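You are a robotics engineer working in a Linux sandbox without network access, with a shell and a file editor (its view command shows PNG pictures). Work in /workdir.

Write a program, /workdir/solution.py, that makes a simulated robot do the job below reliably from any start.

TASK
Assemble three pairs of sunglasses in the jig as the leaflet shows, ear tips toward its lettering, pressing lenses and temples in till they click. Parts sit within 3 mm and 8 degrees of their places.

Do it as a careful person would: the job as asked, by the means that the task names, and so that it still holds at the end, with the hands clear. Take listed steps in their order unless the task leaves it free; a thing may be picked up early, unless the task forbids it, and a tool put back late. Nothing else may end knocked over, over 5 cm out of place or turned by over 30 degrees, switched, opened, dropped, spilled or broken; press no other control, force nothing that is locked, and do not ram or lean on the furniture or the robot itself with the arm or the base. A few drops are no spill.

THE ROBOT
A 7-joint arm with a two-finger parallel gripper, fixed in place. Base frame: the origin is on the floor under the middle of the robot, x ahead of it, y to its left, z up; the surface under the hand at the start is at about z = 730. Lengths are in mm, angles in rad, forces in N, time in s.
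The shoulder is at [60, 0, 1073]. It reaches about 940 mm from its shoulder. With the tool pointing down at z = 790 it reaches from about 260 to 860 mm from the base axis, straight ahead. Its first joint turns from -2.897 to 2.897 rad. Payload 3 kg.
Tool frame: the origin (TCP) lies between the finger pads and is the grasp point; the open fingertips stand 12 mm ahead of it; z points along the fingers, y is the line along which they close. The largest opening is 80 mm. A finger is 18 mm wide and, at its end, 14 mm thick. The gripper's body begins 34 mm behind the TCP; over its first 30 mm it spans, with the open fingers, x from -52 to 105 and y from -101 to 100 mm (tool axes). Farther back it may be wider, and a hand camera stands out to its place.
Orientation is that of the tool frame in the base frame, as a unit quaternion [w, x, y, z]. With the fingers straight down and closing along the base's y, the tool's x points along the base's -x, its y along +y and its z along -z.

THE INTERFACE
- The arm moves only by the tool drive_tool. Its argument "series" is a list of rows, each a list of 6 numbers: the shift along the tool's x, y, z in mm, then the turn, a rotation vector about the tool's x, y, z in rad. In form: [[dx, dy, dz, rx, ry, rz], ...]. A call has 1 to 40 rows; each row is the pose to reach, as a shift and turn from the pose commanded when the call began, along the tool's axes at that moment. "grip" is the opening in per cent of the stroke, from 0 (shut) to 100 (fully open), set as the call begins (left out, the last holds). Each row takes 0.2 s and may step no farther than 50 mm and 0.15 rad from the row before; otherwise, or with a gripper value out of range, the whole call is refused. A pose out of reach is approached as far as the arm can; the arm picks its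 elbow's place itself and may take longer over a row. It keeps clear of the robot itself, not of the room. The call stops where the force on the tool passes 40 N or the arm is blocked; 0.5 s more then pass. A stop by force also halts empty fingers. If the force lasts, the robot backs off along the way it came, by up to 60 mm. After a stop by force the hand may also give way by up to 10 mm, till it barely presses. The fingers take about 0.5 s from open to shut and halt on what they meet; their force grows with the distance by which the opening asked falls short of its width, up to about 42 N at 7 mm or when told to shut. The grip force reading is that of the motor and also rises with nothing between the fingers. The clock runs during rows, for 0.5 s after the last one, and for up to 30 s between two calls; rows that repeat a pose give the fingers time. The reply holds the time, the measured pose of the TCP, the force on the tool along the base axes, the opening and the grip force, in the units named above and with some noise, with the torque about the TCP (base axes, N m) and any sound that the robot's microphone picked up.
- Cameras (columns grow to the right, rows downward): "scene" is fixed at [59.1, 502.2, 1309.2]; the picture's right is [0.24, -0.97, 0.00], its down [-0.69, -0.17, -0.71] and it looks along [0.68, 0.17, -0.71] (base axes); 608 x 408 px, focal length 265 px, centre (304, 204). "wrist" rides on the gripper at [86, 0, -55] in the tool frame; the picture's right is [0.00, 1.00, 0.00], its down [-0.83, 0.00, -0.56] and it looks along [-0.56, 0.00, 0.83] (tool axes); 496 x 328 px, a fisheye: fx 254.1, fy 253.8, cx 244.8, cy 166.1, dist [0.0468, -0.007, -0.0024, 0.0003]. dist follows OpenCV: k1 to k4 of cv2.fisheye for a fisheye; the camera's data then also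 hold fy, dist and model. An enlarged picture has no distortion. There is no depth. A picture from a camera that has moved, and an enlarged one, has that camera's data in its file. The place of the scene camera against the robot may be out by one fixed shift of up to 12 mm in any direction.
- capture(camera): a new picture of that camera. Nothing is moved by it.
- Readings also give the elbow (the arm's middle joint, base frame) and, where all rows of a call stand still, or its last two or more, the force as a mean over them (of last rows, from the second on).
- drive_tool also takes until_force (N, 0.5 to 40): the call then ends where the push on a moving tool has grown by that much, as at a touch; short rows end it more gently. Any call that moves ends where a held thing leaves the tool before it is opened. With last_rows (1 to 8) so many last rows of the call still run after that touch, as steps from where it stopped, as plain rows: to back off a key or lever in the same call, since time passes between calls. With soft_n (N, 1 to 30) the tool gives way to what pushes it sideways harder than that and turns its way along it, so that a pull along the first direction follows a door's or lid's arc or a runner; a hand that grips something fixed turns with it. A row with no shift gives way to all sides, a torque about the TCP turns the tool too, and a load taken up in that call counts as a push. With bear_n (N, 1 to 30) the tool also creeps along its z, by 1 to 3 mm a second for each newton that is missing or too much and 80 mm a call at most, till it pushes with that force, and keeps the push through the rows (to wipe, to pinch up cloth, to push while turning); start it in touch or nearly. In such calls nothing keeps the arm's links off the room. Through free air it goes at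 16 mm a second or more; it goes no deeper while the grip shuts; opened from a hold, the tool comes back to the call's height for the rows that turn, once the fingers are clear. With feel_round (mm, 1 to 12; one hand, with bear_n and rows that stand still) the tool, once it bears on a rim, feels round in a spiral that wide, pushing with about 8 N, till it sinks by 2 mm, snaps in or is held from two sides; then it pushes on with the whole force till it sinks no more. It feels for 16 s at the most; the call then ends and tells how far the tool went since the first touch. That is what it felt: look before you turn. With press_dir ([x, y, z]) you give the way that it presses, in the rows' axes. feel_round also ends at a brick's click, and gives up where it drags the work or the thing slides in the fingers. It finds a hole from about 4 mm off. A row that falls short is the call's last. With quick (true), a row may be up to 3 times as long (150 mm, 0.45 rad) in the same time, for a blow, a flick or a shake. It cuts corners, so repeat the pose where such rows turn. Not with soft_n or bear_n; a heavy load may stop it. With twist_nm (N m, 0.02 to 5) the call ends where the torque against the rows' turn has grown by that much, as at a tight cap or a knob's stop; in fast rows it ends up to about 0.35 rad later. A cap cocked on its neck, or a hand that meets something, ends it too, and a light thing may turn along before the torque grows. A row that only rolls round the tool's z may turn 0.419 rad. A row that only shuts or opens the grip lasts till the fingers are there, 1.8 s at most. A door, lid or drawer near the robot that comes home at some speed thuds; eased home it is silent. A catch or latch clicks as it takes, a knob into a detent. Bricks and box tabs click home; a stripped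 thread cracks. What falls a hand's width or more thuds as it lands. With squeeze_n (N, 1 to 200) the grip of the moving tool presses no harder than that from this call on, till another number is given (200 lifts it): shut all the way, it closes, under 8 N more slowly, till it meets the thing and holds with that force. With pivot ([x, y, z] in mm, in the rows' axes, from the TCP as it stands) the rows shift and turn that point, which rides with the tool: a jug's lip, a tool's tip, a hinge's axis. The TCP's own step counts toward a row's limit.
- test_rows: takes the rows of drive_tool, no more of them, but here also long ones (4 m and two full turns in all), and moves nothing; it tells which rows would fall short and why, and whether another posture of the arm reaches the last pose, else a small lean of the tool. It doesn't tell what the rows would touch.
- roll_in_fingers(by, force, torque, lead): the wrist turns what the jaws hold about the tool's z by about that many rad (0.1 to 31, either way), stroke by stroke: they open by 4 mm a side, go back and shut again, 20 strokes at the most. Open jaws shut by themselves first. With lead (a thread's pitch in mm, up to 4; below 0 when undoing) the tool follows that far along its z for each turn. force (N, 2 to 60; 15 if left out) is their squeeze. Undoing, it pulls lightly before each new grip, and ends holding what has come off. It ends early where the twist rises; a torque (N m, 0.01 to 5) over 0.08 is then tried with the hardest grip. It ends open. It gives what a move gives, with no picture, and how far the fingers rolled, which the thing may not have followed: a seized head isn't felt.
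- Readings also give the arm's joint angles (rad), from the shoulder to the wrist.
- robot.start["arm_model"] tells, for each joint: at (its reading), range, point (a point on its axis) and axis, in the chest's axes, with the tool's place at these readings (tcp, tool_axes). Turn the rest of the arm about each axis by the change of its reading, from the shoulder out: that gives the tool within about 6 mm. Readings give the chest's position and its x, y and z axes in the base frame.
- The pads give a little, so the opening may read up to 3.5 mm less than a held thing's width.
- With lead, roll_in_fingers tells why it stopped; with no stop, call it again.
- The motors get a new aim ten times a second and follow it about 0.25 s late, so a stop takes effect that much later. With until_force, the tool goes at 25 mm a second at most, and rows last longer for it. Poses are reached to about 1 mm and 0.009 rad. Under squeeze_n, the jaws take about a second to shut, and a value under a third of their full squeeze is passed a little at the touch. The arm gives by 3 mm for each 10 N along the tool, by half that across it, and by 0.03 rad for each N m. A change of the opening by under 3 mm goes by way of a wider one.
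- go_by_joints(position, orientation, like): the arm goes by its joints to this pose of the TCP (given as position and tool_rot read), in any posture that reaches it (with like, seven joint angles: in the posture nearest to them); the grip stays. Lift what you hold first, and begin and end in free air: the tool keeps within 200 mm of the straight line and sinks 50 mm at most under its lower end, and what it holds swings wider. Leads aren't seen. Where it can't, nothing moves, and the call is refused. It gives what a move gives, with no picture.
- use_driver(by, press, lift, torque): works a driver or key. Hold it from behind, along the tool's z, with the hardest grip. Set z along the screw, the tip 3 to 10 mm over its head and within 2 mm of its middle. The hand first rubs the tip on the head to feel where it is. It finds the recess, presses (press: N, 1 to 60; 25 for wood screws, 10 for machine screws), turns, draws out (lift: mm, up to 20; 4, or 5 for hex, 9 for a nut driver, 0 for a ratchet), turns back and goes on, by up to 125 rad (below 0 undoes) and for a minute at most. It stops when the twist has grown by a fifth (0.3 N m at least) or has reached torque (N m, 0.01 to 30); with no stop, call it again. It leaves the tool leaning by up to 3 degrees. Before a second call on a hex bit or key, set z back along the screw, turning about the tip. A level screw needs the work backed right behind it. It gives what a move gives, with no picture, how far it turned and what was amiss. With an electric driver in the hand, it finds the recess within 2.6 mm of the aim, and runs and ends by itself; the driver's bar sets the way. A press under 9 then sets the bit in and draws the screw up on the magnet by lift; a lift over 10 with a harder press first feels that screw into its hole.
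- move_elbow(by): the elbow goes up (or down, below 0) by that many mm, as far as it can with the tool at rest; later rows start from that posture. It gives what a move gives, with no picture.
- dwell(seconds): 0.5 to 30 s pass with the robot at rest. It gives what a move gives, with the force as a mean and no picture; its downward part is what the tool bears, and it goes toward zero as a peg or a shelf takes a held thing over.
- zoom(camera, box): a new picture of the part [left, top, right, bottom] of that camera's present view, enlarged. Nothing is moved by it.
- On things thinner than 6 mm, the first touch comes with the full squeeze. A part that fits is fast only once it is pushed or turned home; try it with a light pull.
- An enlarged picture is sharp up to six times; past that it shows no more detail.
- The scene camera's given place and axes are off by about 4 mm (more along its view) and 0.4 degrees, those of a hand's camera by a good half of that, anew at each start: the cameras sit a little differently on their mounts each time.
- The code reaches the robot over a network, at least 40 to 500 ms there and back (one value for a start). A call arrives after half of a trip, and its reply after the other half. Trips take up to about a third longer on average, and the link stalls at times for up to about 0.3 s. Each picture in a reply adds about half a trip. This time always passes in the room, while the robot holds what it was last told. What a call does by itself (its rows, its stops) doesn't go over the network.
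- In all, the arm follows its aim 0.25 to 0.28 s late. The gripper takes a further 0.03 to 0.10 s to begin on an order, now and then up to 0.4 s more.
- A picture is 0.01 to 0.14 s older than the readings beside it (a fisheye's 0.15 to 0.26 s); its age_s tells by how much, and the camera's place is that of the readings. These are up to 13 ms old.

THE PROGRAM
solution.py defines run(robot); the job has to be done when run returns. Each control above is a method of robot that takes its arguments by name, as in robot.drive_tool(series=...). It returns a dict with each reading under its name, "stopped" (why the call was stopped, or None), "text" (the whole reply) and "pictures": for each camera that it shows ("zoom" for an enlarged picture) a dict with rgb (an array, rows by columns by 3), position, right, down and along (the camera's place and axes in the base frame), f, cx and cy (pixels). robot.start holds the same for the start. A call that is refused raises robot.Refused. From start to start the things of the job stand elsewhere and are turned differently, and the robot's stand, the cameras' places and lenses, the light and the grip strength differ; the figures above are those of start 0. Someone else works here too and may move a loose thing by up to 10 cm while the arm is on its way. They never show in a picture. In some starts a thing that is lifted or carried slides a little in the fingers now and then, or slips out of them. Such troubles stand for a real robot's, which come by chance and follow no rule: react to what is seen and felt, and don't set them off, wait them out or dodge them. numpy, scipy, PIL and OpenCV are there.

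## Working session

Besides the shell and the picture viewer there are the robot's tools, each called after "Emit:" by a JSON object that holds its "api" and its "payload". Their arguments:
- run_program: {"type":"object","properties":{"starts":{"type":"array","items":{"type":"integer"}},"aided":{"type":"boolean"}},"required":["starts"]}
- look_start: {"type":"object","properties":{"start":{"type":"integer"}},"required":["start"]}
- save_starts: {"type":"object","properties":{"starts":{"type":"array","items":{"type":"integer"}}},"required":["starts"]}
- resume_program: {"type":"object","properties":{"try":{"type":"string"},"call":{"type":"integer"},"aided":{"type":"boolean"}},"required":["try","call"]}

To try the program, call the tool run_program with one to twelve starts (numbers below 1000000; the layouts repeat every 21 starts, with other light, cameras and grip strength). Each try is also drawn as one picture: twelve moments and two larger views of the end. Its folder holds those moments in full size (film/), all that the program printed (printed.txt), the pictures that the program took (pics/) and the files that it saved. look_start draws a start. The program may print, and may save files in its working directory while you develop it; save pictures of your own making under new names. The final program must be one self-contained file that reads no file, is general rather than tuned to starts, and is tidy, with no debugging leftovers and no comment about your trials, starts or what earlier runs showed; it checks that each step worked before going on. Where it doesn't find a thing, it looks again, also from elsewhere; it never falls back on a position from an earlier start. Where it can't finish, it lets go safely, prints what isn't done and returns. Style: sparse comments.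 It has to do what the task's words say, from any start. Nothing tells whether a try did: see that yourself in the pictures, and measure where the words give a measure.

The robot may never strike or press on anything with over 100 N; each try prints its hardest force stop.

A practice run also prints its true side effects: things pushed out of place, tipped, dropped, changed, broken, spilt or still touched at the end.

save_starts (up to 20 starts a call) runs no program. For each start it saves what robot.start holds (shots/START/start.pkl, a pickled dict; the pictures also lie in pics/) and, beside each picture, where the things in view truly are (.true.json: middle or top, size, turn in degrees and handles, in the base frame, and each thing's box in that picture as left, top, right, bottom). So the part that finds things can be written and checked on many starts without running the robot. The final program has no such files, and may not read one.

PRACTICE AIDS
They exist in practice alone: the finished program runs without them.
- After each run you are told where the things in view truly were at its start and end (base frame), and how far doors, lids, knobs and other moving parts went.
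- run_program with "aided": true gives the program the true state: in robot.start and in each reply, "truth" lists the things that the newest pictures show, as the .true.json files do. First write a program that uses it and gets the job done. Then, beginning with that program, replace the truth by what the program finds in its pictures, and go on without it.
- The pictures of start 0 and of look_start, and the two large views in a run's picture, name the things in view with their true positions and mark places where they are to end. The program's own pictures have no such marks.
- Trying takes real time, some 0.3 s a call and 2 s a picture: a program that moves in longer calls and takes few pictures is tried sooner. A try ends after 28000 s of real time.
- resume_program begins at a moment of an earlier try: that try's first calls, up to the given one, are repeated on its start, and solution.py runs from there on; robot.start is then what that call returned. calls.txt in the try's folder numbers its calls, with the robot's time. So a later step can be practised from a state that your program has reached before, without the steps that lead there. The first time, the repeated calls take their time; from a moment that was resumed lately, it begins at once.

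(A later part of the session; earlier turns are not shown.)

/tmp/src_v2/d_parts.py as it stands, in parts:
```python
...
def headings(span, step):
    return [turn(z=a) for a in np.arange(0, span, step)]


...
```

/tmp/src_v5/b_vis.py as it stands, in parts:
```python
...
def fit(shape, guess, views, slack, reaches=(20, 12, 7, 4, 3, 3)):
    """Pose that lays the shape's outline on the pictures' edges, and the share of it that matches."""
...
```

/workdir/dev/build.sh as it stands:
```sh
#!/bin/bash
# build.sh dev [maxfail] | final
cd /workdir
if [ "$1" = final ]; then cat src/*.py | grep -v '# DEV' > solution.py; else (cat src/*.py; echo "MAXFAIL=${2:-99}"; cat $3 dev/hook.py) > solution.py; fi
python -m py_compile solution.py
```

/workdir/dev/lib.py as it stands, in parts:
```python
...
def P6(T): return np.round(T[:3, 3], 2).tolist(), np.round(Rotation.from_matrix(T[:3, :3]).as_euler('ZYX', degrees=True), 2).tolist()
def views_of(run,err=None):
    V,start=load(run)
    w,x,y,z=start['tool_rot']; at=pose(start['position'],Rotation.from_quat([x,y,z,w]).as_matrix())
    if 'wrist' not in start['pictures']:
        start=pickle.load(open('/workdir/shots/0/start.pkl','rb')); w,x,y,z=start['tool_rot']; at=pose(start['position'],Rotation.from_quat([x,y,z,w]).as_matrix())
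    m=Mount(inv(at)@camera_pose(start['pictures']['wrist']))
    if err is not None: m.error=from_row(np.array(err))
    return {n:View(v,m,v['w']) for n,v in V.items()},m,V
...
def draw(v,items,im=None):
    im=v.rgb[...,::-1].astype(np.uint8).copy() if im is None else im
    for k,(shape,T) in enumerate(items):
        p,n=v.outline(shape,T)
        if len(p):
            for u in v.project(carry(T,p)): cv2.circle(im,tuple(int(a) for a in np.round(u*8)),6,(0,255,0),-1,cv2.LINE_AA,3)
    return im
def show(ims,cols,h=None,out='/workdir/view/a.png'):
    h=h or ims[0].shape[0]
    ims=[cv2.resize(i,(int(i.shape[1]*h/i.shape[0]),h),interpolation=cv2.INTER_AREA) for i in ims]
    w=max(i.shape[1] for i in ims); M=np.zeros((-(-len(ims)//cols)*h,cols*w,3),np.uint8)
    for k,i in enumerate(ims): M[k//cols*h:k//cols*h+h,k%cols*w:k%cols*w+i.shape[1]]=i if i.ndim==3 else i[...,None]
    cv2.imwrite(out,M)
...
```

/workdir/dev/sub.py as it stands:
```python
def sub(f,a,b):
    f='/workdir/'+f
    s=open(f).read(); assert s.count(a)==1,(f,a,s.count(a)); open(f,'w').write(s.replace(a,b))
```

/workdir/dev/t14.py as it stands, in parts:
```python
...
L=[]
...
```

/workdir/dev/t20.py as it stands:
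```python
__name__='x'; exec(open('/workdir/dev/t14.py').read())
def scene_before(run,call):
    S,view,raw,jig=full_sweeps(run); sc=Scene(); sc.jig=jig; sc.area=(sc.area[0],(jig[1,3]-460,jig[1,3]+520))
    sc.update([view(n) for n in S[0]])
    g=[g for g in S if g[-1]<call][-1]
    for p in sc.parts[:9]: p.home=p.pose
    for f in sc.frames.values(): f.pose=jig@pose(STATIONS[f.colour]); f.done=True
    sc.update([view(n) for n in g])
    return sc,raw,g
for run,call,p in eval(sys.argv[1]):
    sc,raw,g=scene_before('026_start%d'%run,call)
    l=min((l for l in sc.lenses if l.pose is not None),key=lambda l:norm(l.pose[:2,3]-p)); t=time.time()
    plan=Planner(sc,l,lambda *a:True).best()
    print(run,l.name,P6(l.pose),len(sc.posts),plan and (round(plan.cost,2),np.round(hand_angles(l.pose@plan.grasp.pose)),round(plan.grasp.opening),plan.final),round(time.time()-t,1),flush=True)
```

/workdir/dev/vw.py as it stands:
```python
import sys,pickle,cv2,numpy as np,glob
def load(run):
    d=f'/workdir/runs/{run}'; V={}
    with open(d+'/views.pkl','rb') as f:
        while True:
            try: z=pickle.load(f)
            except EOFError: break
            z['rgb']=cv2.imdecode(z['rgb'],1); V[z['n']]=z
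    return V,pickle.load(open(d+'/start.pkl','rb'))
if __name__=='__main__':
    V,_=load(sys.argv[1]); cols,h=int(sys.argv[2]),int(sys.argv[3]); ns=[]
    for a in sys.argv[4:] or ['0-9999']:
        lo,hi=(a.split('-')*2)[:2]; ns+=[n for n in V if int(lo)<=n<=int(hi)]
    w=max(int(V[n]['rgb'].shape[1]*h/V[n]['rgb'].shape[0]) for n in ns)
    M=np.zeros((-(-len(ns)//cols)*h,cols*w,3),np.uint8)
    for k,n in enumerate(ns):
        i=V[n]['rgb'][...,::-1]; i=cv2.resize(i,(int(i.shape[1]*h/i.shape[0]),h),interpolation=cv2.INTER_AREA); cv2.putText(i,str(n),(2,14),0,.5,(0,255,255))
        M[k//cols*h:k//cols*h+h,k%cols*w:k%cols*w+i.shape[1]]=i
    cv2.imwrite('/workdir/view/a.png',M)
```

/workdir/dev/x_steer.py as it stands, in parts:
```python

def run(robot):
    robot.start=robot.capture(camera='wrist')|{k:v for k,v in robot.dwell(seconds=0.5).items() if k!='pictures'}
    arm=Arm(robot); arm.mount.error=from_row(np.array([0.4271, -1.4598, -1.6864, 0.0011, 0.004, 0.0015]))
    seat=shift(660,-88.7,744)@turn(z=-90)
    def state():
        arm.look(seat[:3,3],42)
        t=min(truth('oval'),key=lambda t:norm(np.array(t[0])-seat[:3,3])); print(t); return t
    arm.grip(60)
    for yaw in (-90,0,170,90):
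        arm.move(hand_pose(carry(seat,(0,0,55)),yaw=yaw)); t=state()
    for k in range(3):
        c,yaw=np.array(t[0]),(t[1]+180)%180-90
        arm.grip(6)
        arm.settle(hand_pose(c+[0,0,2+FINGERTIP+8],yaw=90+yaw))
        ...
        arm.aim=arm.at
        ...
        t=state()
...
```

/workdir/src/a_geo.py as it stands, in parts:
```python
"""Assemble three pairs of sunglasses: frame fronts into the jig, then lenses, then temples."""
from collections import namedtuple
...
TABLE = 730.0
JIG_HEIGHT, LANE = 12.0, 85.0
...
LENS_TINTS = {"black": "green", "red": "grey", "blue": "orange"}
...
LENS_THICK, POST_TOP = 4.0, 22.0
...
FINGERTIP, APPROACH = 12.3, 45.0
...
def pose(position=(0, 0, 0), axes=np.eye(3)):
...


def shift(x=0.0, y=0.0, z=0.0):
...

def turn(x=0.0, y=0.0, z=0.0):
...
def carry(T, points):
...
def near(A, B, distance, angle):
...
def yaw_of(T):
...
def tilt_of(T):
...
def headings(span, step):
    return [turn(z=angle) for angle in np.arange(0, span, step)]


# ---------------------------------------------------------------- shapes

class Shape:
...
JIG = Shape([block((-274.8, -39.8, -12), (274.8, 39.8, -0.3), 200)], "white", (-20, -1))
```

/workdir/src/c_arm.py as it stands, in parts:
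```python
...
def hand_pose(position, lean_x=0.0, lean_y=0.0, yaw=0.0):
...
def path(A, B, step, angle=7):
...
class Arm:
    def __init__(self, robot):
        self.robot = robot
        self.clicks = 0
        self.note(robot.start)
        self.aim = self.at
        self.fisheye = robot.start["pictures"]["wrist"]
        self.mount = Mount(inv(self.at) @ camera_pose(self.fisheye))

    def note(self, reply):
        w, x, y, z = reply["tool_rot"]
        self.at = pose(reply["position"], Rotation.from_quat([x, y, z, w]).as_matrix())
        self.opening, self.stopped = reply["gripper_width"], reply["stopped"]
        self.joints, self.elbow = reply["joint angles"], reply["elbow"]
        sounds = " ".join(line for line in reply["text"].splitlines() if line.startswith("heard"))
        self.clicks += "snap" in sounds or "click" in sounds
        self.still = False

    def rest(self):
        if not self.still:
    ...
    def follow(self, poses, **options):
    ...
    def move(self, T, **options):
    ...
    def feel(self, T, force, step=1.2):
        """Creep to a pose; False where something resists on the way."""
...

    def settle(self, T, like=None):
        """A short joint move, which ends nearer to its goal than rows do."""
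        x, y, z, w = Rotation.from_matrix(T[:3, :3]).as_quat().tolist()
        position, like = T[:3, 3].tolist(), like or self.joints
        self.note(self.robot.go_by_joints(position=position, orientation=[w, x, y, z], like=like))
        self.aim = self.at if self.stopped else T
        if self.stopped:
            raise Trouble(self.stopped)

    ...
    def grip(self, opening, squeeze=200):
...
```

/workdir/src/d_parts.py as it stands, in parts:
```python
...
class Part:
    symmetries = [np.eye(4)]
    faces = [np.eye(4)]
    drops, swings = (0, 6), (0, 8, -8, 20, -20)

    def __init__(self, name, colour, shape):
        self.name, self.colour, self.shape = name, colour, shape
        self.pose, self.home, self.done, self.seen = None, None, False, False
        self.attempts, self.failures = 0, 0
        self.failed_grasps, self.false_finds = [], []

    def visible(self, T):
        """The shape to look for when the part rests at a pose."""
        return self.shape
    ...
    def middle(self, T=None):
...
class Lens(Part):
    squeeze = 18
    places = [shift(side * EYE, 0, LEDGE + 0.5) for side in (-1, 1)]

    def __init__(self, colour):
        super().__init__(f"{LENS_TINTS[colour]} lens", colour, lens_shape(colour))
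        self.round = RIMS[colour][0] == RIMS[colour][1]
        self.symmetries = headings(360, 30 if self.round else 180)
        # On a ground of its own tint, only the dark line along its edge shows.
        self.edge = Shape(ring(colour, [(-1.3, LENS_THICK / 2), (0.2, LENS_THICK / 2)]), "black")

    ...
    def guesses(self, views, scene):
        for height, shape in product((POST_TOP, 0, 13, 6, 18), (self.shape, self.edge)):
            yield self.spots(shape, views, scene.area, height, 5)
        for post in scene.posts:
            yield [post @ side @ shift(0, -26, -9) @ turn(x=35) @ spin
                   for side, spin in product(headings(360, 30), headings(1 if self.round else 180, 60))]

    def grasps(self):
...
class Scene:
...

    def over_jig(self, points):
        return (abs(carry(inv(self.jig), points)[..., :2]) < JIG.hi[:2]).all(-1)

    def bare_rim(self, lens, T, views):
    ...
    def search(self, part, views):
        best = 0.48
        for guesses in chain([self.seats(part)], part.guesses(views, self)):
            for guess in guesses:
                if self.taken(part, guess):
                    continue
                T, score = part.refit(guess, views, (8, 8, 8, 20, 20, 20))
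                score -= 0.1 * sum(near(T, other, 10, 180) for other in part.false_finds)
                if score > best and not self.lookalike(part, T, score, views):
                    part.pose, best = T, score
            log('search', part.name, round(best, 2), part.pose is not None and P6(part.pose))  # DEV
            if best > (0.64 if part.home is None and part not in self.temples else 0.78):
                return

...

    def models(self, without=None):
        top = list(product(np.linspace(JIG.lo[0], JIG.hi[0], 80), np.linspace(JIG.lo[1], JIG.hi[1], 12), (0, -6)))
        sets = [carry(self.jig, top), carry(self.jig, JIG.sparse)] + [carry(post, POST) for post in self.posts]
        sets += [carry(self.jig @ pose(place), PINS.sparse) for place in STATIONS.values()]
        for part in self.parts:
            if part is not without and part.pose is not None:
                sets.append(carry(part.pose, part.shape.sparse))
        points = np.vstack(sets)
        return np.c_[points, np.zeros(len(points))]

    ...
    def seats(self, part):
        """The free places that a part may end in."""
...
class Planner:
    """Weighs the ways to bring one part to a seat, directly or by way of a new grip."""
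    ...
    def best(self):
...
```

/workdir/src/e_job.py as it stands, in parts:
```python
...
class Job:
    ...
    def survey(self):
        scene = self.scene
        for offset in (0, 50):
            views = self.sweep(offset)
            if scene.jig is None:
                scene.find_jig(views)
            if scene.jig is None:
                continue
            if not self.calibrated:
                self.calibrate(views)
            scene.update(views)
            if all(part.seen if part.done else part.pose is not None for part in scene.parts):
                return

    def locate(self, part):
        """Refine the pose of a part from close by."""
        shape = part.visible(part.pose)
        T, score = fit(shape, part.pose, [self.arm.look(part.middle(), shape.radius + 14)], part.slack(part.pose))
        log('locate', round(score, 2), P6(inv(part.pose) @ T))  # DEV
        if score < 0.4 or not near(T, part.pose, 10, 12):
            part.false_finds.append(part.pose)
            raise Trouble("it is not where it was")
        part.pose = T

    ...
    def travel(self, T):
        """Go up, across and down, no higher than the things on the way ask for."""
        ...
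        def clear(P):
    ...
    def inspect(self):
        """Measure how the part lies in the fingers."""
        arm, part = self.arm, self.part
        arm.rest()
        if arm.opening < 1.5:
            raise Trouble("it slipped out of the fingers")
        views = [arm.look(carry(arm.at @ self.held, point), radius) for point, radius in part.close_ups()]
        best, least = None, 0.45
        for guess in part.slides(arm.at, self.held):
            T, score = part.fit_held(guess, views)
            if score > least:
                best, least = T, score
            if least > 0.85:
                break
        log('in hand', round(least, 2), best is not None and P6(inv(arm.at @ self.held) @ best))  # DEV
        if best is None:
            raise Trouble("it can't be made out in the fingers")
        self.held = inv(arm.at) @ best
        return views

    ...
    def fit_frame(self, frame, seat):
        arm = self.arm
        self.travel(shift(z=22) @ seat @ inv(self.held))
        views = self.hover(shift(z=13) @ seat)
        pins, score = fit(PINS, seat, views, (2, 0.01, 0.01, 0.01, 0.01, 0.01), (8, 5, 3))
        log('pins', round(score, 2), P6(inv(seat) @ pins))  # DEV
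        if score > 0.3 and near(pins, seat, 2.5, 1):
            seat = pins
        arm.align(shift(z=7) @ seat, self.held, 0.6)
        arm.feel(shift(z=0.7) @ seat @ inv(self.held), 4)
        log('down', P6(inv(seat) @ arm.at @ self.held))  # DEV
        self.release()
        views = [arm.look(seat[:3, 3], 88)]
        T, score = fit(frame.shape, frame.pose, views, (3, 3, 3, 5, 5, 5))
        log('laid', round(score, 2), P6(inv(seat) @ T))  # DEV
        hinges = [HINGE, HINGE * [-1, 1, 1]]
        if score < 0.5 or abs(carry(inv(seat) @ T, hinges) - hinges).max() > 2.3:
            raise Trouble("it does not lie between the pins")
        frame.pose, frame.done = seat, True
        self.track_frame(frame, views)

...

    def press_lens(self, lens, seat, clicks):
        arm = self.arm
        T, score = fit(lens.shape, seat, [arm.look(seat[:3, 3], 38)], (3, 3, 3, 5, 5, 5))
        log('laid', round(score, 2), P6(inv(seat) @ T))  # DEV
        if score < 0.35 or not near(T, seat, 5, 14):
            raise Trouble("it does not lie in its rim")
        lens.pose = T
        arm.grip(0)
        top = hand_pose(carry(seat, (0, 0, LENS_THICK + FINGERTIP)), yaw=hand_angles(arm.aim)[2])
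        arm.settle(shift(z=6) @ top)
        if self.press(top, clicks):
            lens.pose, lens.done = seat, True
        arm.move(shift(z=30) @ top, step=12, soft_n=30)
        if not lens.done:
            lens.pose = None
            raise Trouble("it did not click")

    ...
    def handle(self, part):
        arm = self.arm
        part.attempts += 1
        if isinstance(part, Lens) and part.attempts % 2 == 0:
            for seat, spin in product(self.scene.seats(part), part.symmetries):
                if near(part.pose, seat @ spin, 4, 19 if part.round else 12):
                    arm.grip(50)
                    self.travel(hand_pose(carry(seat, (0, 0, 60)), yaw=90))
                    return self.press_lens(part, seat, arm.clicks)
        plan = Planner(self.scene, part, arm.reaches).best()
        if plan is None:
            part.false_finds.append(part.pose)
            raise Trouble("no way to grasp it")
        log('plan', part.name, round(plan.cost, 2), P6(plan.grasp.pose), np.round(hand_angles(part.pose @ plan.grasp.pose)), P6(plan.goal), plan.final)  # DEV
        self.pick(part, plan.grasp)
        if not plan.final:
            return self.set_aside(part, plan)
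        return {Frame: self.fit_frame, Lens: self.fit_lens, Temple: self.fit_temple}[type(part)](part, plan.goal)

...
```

```bash
cd /workdir && export OMP_NUM_THREADS=1 OPENBLAS_NUM_THREADS=1; grep -v "zoom\|dwell" runs/028_start54/trace.txt | cut -c1-170 | sed -n '7,20p'; python - <<'E'
exec(open('/workdir/dev/lib.py').read())
V,m,raw=views_of('028_start54',[0.4271, -1.4598, -1.6864, 0.0011, 0.004, 0.0015])
vs=list(V.values()); l=Lens('blue'); seat=shift(660,-88.7,744)@turn(z=-90)
for name,views in (('4',vs[:4]),('2',vs[1:4:2]),('1',vs[3:4])):
  for g in (seat,shift(z=2)@seat,shift(656,-90.6,744.7)@turn(z=-109)@turn(-9.6,-11)):
    T,s=fit(l.shape,g,views,(5,5,3,10,10,20),(40,30,20,12,7,4,3,3)); print(name,P6(T),round(s,2))
T,s=fit(l.shape,seat,vs[:4],(5,5,3,10,10,20),(40,30,20,12,7,4,3,3))
show([draw(v,[(l.shape,T)]) for v in vs[:4]],4,330)
E
```

```text
17 drive [0.0, 0.0, 0.0, 1] {'grip': 7.5, 'squeeze_n': 200} -> [659.9, -88.5, 798.3] F [-0.6, -0.4, -0.4] w 7.0 0.1 t 1168.3 el 1281 j -0.5 -0.3 
18 go_by [656.0, -91.0, 770.3]  -> [656.1, -91.3, 770.7] F [-0.7, -0.2, 0.1] w 7.0 0.0 t 1169.5 el 1271 j -0.3 -0.1 
19 drive [-0.0, 0.0, 14.0, 18] {'until_force': 2.5, 'soft_n': 30} -> [656.4, -91.6, 763.5] F [0.2, 0.6, 0.9] w 7.0 0.2 t 1172.3 el 1268 j -0.3 -0.1 ['stopped in row 11: t
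20 drive [-4.0, -2.4, 0.0, 8] {'bear_n': 3} -> [660.2, -89.1, 761.7] F [-1.5, -0.5, 2.3] w 7.0 0.1 t 1174.5 el 1265 j -0.3 -0.2 
21 drive [0.1, -0.0, -30.0, 4] {'soft_n': 30} -> [659.9, -88.3, 791.5] F [0.5, -0.6, -0.2] w 7.0 0.0 t 1175.9 el 1280 j -0.3 -0.2 
22 drive [0.0, 0.0, 0.0, 1] {'grip': 75.0, 'squeeze_n': 200} -> [659.9, -88.3, 791.5] F [0.6, -0.1, -0.5] w 60.4 0.1 t 1177.1 el 1281 j -0.3 -0.2 
25 drive [0.0, 0.0, 0.0, 1] {'grip': 7.5, 'squeeze_n': 200} -> [660.0, -88.3, 791.5] F [0.3, 0.7, -0.4] w 5.6 0.1 t 1179.6 el 1281 j -0.3 -0.2 
26 go_by [661.0, -89.0, 769.3]  -> [660.9, -88.9, 769.8] F [-0.2, 0.4, 0.4] w 5.6 0.1 t 1180.5 el 1269 j -0.3 -0.2 
27 drive [0.0, 0.0, 14.0, 18] {'until_force': 2.5, 'soft_n': 30} -> [661.0, -89.3, 761.8] F [0.5, 0.1, 1.2] w 5.6 0.0 t 1183.6 el 1267 j -0.3 -0.2 ['stopped in row 13: th
28 drive [-0.6, 1.0, -0.0, 2] {'bear_n': 3} -> [660.0, -88.6, 760.9] F [0.2, 0.2, 2.6] w 5.6 0.1 t 1184.7 el 1267 j -0.3 -0.2 ['heard: snap']
29 drive [0.1, -0.0, -30.0, 4] {'soft_n': 30} -> [659.7, -89.4, 789.9] F [0.4, -0.4, -0.6] w 5.6 0.0 t 1186.2 el 1280 j -0.3 -0.2 
30 drive [0.0, 0.0, 0.0, 1] {'grip': 75.0, 'squeeze_n': 200} -> [659.8, -89.1, 789.8] F [-0.4, -0.4, -0.1] w 60.5 0.0 t 1187.4 el 1280 j -0.3 -0.2 
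# cpu 0.22092965199999992 wall 28.38611912727356
4 ([655.66, -90.92, 744.4], [-110.24, -8.82, -7.9]) 0.77
4 ([655.66, -90.92, 744.41], [-110.23, -8.84, -7.83]) 0.77
4 ([655.64, -90.91, 744.4], [-110.25, -8.81, -8.07]) 0.77
2 ([655.56, -90.95, 744.46], [-110.08, -8.57, -9.08]) 0.83
2 ([655.56, -90.95, 744.46], [-110.06, -8.56, -9.12]) 0.83
2 ([655.56, -90.95, 744.46], [-110.18, -8.58, -9.21]) 0.83
1 ([657.37, -91.35, 745.2], [-85.69, -7.96, -3.5]) 0.68
1 ([656.99, -93.57, 747.56], [-84.27, -9.14, 1.16]) 0.68
1 ([655.59, -90.66, 743.93], [-110.53, -8.42, -8.42]) 0.89
```

View /workdir/view/a.png

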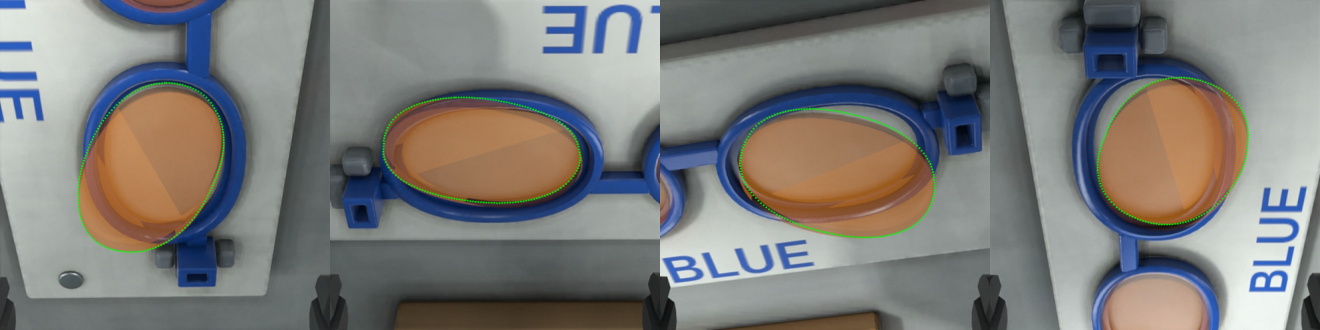

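```bash
cd /workdir && export OMP_NUM_THREADS=1 OPENBLAS_NUM_THREADS=1 && python - <<'E'
import sys; sys.path.insert(0,'dev')
from sub import sub
sub('src/e_job.py','''        if isinstance(part, Lens) and part.attempts % 2 == 0:
            for seat, spin in product(self.scene.seats(part), part.symmetries):
                if near(part.pose, seat @ spin, 4, 19 if part.round else 12):
                    arm.grip(50)
                    self.travel(hand_pose(carry(seat, (0, 0, 60)), yaw=90))
                    return self.press_lens(part, seat, arm.clicks)
        plan = Planner(self.scene, part, arm.reaches).best()
''','''        for seat in self.scene.seats(part):
            if isinstance(part, Lens) and near(part.pose, seat, 12, 180) and part.attempts % 3 != 1:
                return self.steer_lens(part, seat)
        plan = Planner(self.scene, part, self.arm.reaches).best()
''')
sub('src/e_job.py','''        arm = self.arm
        part.attempts += 1
''','''        part.attempts += 1
''')
sub('src/e_job.py','''    def press_lens(self''','''    def steer_lens(self, lens, seat):
        """Slide a lens that has fallen onto its rim into it, under the fingertips."""
        arm, clicks = self.arm, self.arm.clicks
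        askew = 0 if lens.round else (yaw_of(inv(seat) @ lens.pose) + 90) % 180 - 90
        top = shift(z=FINGERTIP) @ hand_pose(carry(lens.pose, (0, 0, LENS_THICK)), yaw=90 + askew)
        arm.grip(6)
        self.travel(shift(z=APPROACH) @ top)
        arm.settle(shift(z=12) @ top)
        arm.feel(shift(z=-6) @ top, 2.5, 0.8)
        arm.wipe(hand_pose((*seat[:2, 3], arm.aim[2, 3]), yaw=90))
        arm.move(shift(z=APPROACH) @ arm.aim, step=12, soft_n=30)
        arm.grip(50)
        self.press_lens(lens, seat, clicks)

    def press_lens(self''')
sub('src/c_arm.py','''    def settle(self''','''    def wipe(self, T):
        """Slide to a pose while bearing down lightly."""
        self.follow(path(self.aim, T, 0.7, 2.5), bear_n=3)
        self.aim = self.at

    def settle(self''')
sub('src/e_job.py','if score < 0.4 or not near(T, part.pose, 10, 12):','if score < part.least_match or not near(T, part.pose, 10, 12):')
sub('src/d_parts.py','''    drops, swings = (0, 6), (0, 8, -8, 20, -20)
''','''    drops, swings = (0, 6), (0, 8, -8, 20, -20)
    least_match = 0.4
''')
sub('src/d_parts.py','''    squeeze = 18
''','''    squeeze, least_match = 18, 0.52
''')
sub('src/d_parts.py','''        for post in scene.posts:
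            yield [post @ side @ shift(0, -26, -9) @ turn(x=35) @ spin
                   for side, spin in product(headings(360, 30), headings(1 if self.round else 180, 60))]
''','''        spins = headings(1 if self.round else 180, 60)
        for seat in scene.seats(self):
            yield [seat @ side @ shift(0, 6, 1) @ turn(x=10) @ spin for side, spin in product(headings(360, 45), spins)]
        for post in scene.posts:
            yield [post @ side @ shift(0, -26, -9) @ turn(x=35) @ spin
                   for side, spin in product(headings(360, 30), spins)]
''')
sub('src/d_parts.py','''    def over_jig(self, points):
        return (abs(carry(inv(self.jig), points)[..., :2]) < JIG.hi[:2]).all(-1)
''','''    def over_jig(self, points, inset=0):
        return (abs(carry(inv(self.jig), points)[..., :2]) < JIG.hi[:2] - inset).all(-1)

    def doubt(self, part, T):
        """What speaks against a find: it reaches into the table or the jig, or has misled before."""
        points = carry(T, part.shape.sparse)
        sunk = (TABLE + JIG_HEIGHT * self.over_jig(points, 3) - points[:, 2]).max()
        return 0.04 * max(sunk - 3, 0) + 0.1 * sum(near(T, other, 10, 180) for other in part.false_finds)
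''')
sub('src/d_parts.py','''score -= 0.1 * sum(near(T, other, 10, 180) for other in part.false_finds)''','''score -= self.doubt(part, T)''')
# pop
sub('src/c_arm.py','''        self.clicks = 0
''','''        self.clicks, self.pops = 0, []
''')
sub('src/c_arm.py','''"click" in sounds
''','''"click" in sounds
        if "pop" in sounds:
            self.pops.append(self.at[:3, 3])
''')
sub('src/e_job.py','''        scene = self.scene
        for offset in (0, 50):
''','''        scene = self.scene
        while self.arm.pops:
            scene.undo_nearest(self.arm.pops.pop())
        for offset in (0, 50):
''')
sub('src/d_parts.py','''    def models(self''','''    def undo_nearest(self, point):
        """A fitted part was heard to spring out of its seat near a point."""
        fitted = [part for part in self.lenses + self.temples if part.done]
        if fitted:
            min(fitted, key=lambda part: norm(part.middle() - point)).done = False

    def models(self''')
E
cat runs/02[0-7]*/trace.txt | grep -o "heard: [a-z ,;]*" | sort | uniq -c; grep -l "heard: pop" runs/*/trace.txt
cat > dev/t21.py <<'E'
sys_argv=__import__('sys').argv; src=open('/workdir/dev/t20.py').read().split('for run,call')[0]; exec(src)
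for run,call in eval(sys.argv[1]):
    L.clear(); sc,raw,g=scene_before(run,call); print(run,g[0],[(l.name[:5],np.round(l.pose[:3,3]).astype(int).tolist(),round(yaw_of(l.pose)),round(tilt_of(l.pose))) for l in sc.lenses if l.pose is not None and l.colour==sys.argv[2]])
    print([a[2] for a in L if a[0]=='search' and LENS_TINTS[sys.argv[2]] in a[1]])
E
python dev/t21.py "[('027_start54',1030)]" blue & python dev/t21.py "[('027_start54',1110)]" blue; wait
```

```text
      2 heard: pop
    392 heard: snap
      4 heard: thud
runs/021_start31/trace.txt
runs/027_start25/trace.txt
027_start54 1023 [('orang', [653, -93, 746], -126, 10), ('orang', [660, -19, 744], -90, 1)]
[0.48, 0.92, 0.48, 0.9, 0.89, np.float64(0.51), 0.65, 0.65, 0.65, 0.65, 0.65, 0.65, 0.65, 0.65, 0.65, 0.65, 0.67, 0.67, 0.67, 0.67, 0.67, 0.67, 0.67]
027_start54 953 [('orang', [653, -93, 746], -126, 10), ('orang', [660, -19, 744], -90, 1)]
[0.48, 0.92, 0.48, 0.9, 0.88, np.float64(0.52), 0.64, 0.64, 0.64, 0.64, 0.64, 0.64, 0.64, 0.64, 0.64, 0.64, 0.66, 0.66, 0.66, 0.66, 0.66, 0.66, 0.66]
```

```bash
cd /workdir; grep -H "TROUBLE.*\(held thing\|slipped\)" runs/*/trace.txt | sed 's/runs.//; s/.trace.txt:# TROUBLE//; s/: the held.*//; s/stopped in//; s/frame front/F/; s/it slipped out of the fingers/slip/' | tr '\n' ';'; echo; grep -c "plan.*temple" runs/01[3-9]*/trace.txt runs/02[0-2]*/trace.txt | awk -F: '{s+=$2; n+=($2>0)} END {print s, n}'
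```

```text
013_start0 blue F  row 1;013_start0 blue F  row 11;013_start7 grey lens  row 12;014_start17 blue F  row 8;014_start17 grey lens  row 10;014_start3 red F  row 4;017_start17 green lens  row 9;017_start17 grey lens the held thing left the tool; the commanded pose is now the measured one;022_start42 green lens  row 5;022_start50 red F  row 13;022_start51 red F  row 16;026_start22 green lens slip;026_start29 black F  row 4;026_start30 black F  row 4;026_start30 red F  row 4;026_start30 green lens  row 4;026_start30 green lens  row 9;026_start34 grey lens  row 3;026_start35 red F  row 4;027_start25 grey lens slip;027_start33 orange lens  row 6;
325 42
```

```bash
cd /workdir && dev/build.sh final && awk 'length>120 {print FILENAME": "FNR": "$0}' src/*.py | grep -v "# DEV"; python -m pyflakes solution.py 2>&1 | head; python - <<'E'
import re,ast,collections
s=open('/workdir/solution.py').read(); t=ast.parse(s)
c=collections.Counter(re.findall(r'[A-Za-z_]\w*',s))
names={n.name for n in ast.walk(t) if isinstance(n,(ast.FunctionDef,ast.ClassDef))}|{n.id for n in ast.walk(t) if isinstance(n,ast.Name) and isinstance(n.ctx,ast.Store)}|{n.attr for n in ast.walk(t) if isinstance(n,ast.Attribute) and isinstance(n.ctx,ast.Store)}|{a.name for n in ast.walk(t) if isinstance(n,ast.ImportFrom) for a in n.names}
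print([n for n in names if c[n]<2]); print(len(s.split('\n')))
E
```

```text
src/d_parts.py: 218:             yield [pose(self.middle(T)) @ flip @ pose(-self.middle(T)) @ T for T in spots for flip in headings(360, 180)]
src/d_parts.py: 367:         return [seat @ spin for colour in STATIONS for seat in self.seats(Temple(colour)) for spin in headings(360, 180)]
src/e_job.py: 258:         for ahead, aside in ((0, 0), (0, 0), (1, 0), (-1, 0), (0, 1), (0, -1), (2, 0), (-2, 0), *product((1, -1), (1, -1))):
python3.13: No module named pyflakes
['run']
1441
```

```bash
cd /workdir && python - <<'E'
import sys; sys.path.insert(0,'dev')
from sub import sub
s=open('src/d_parts.py').read().replace('headings(360, 180)','BOTH_WAYS'); open('src/d_parts.py','w').write(s)
sub('src/a_geo.py','''in np.arange(0, span, step)]
''','''in np.arange(0, span, step)]


BOTH_WAYS = headings(360, 180)
''')
sub('src/e_job.py','''        for ahead, aside in ((0, 0), (0, 0), (1, 0), (-1, 0), (0, 1), (0, -1), (2, 0), (-2, 0), *product((1, -1), (1, -1))):
''','''        probes = (0, 0), (0, 0), (1, 0), (-1, 0), (0, 1), (0, -1), (2, 0), (-2, 0), *product((1, -1), (1, -1))
        for ahead, aside in probes:
''')
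E
dev/build.sh final && awk 'length>120' solution.py; rm -rf /tmp/src_v6; cp -r src /tmp/src_v6
```

```text
(no output)
```

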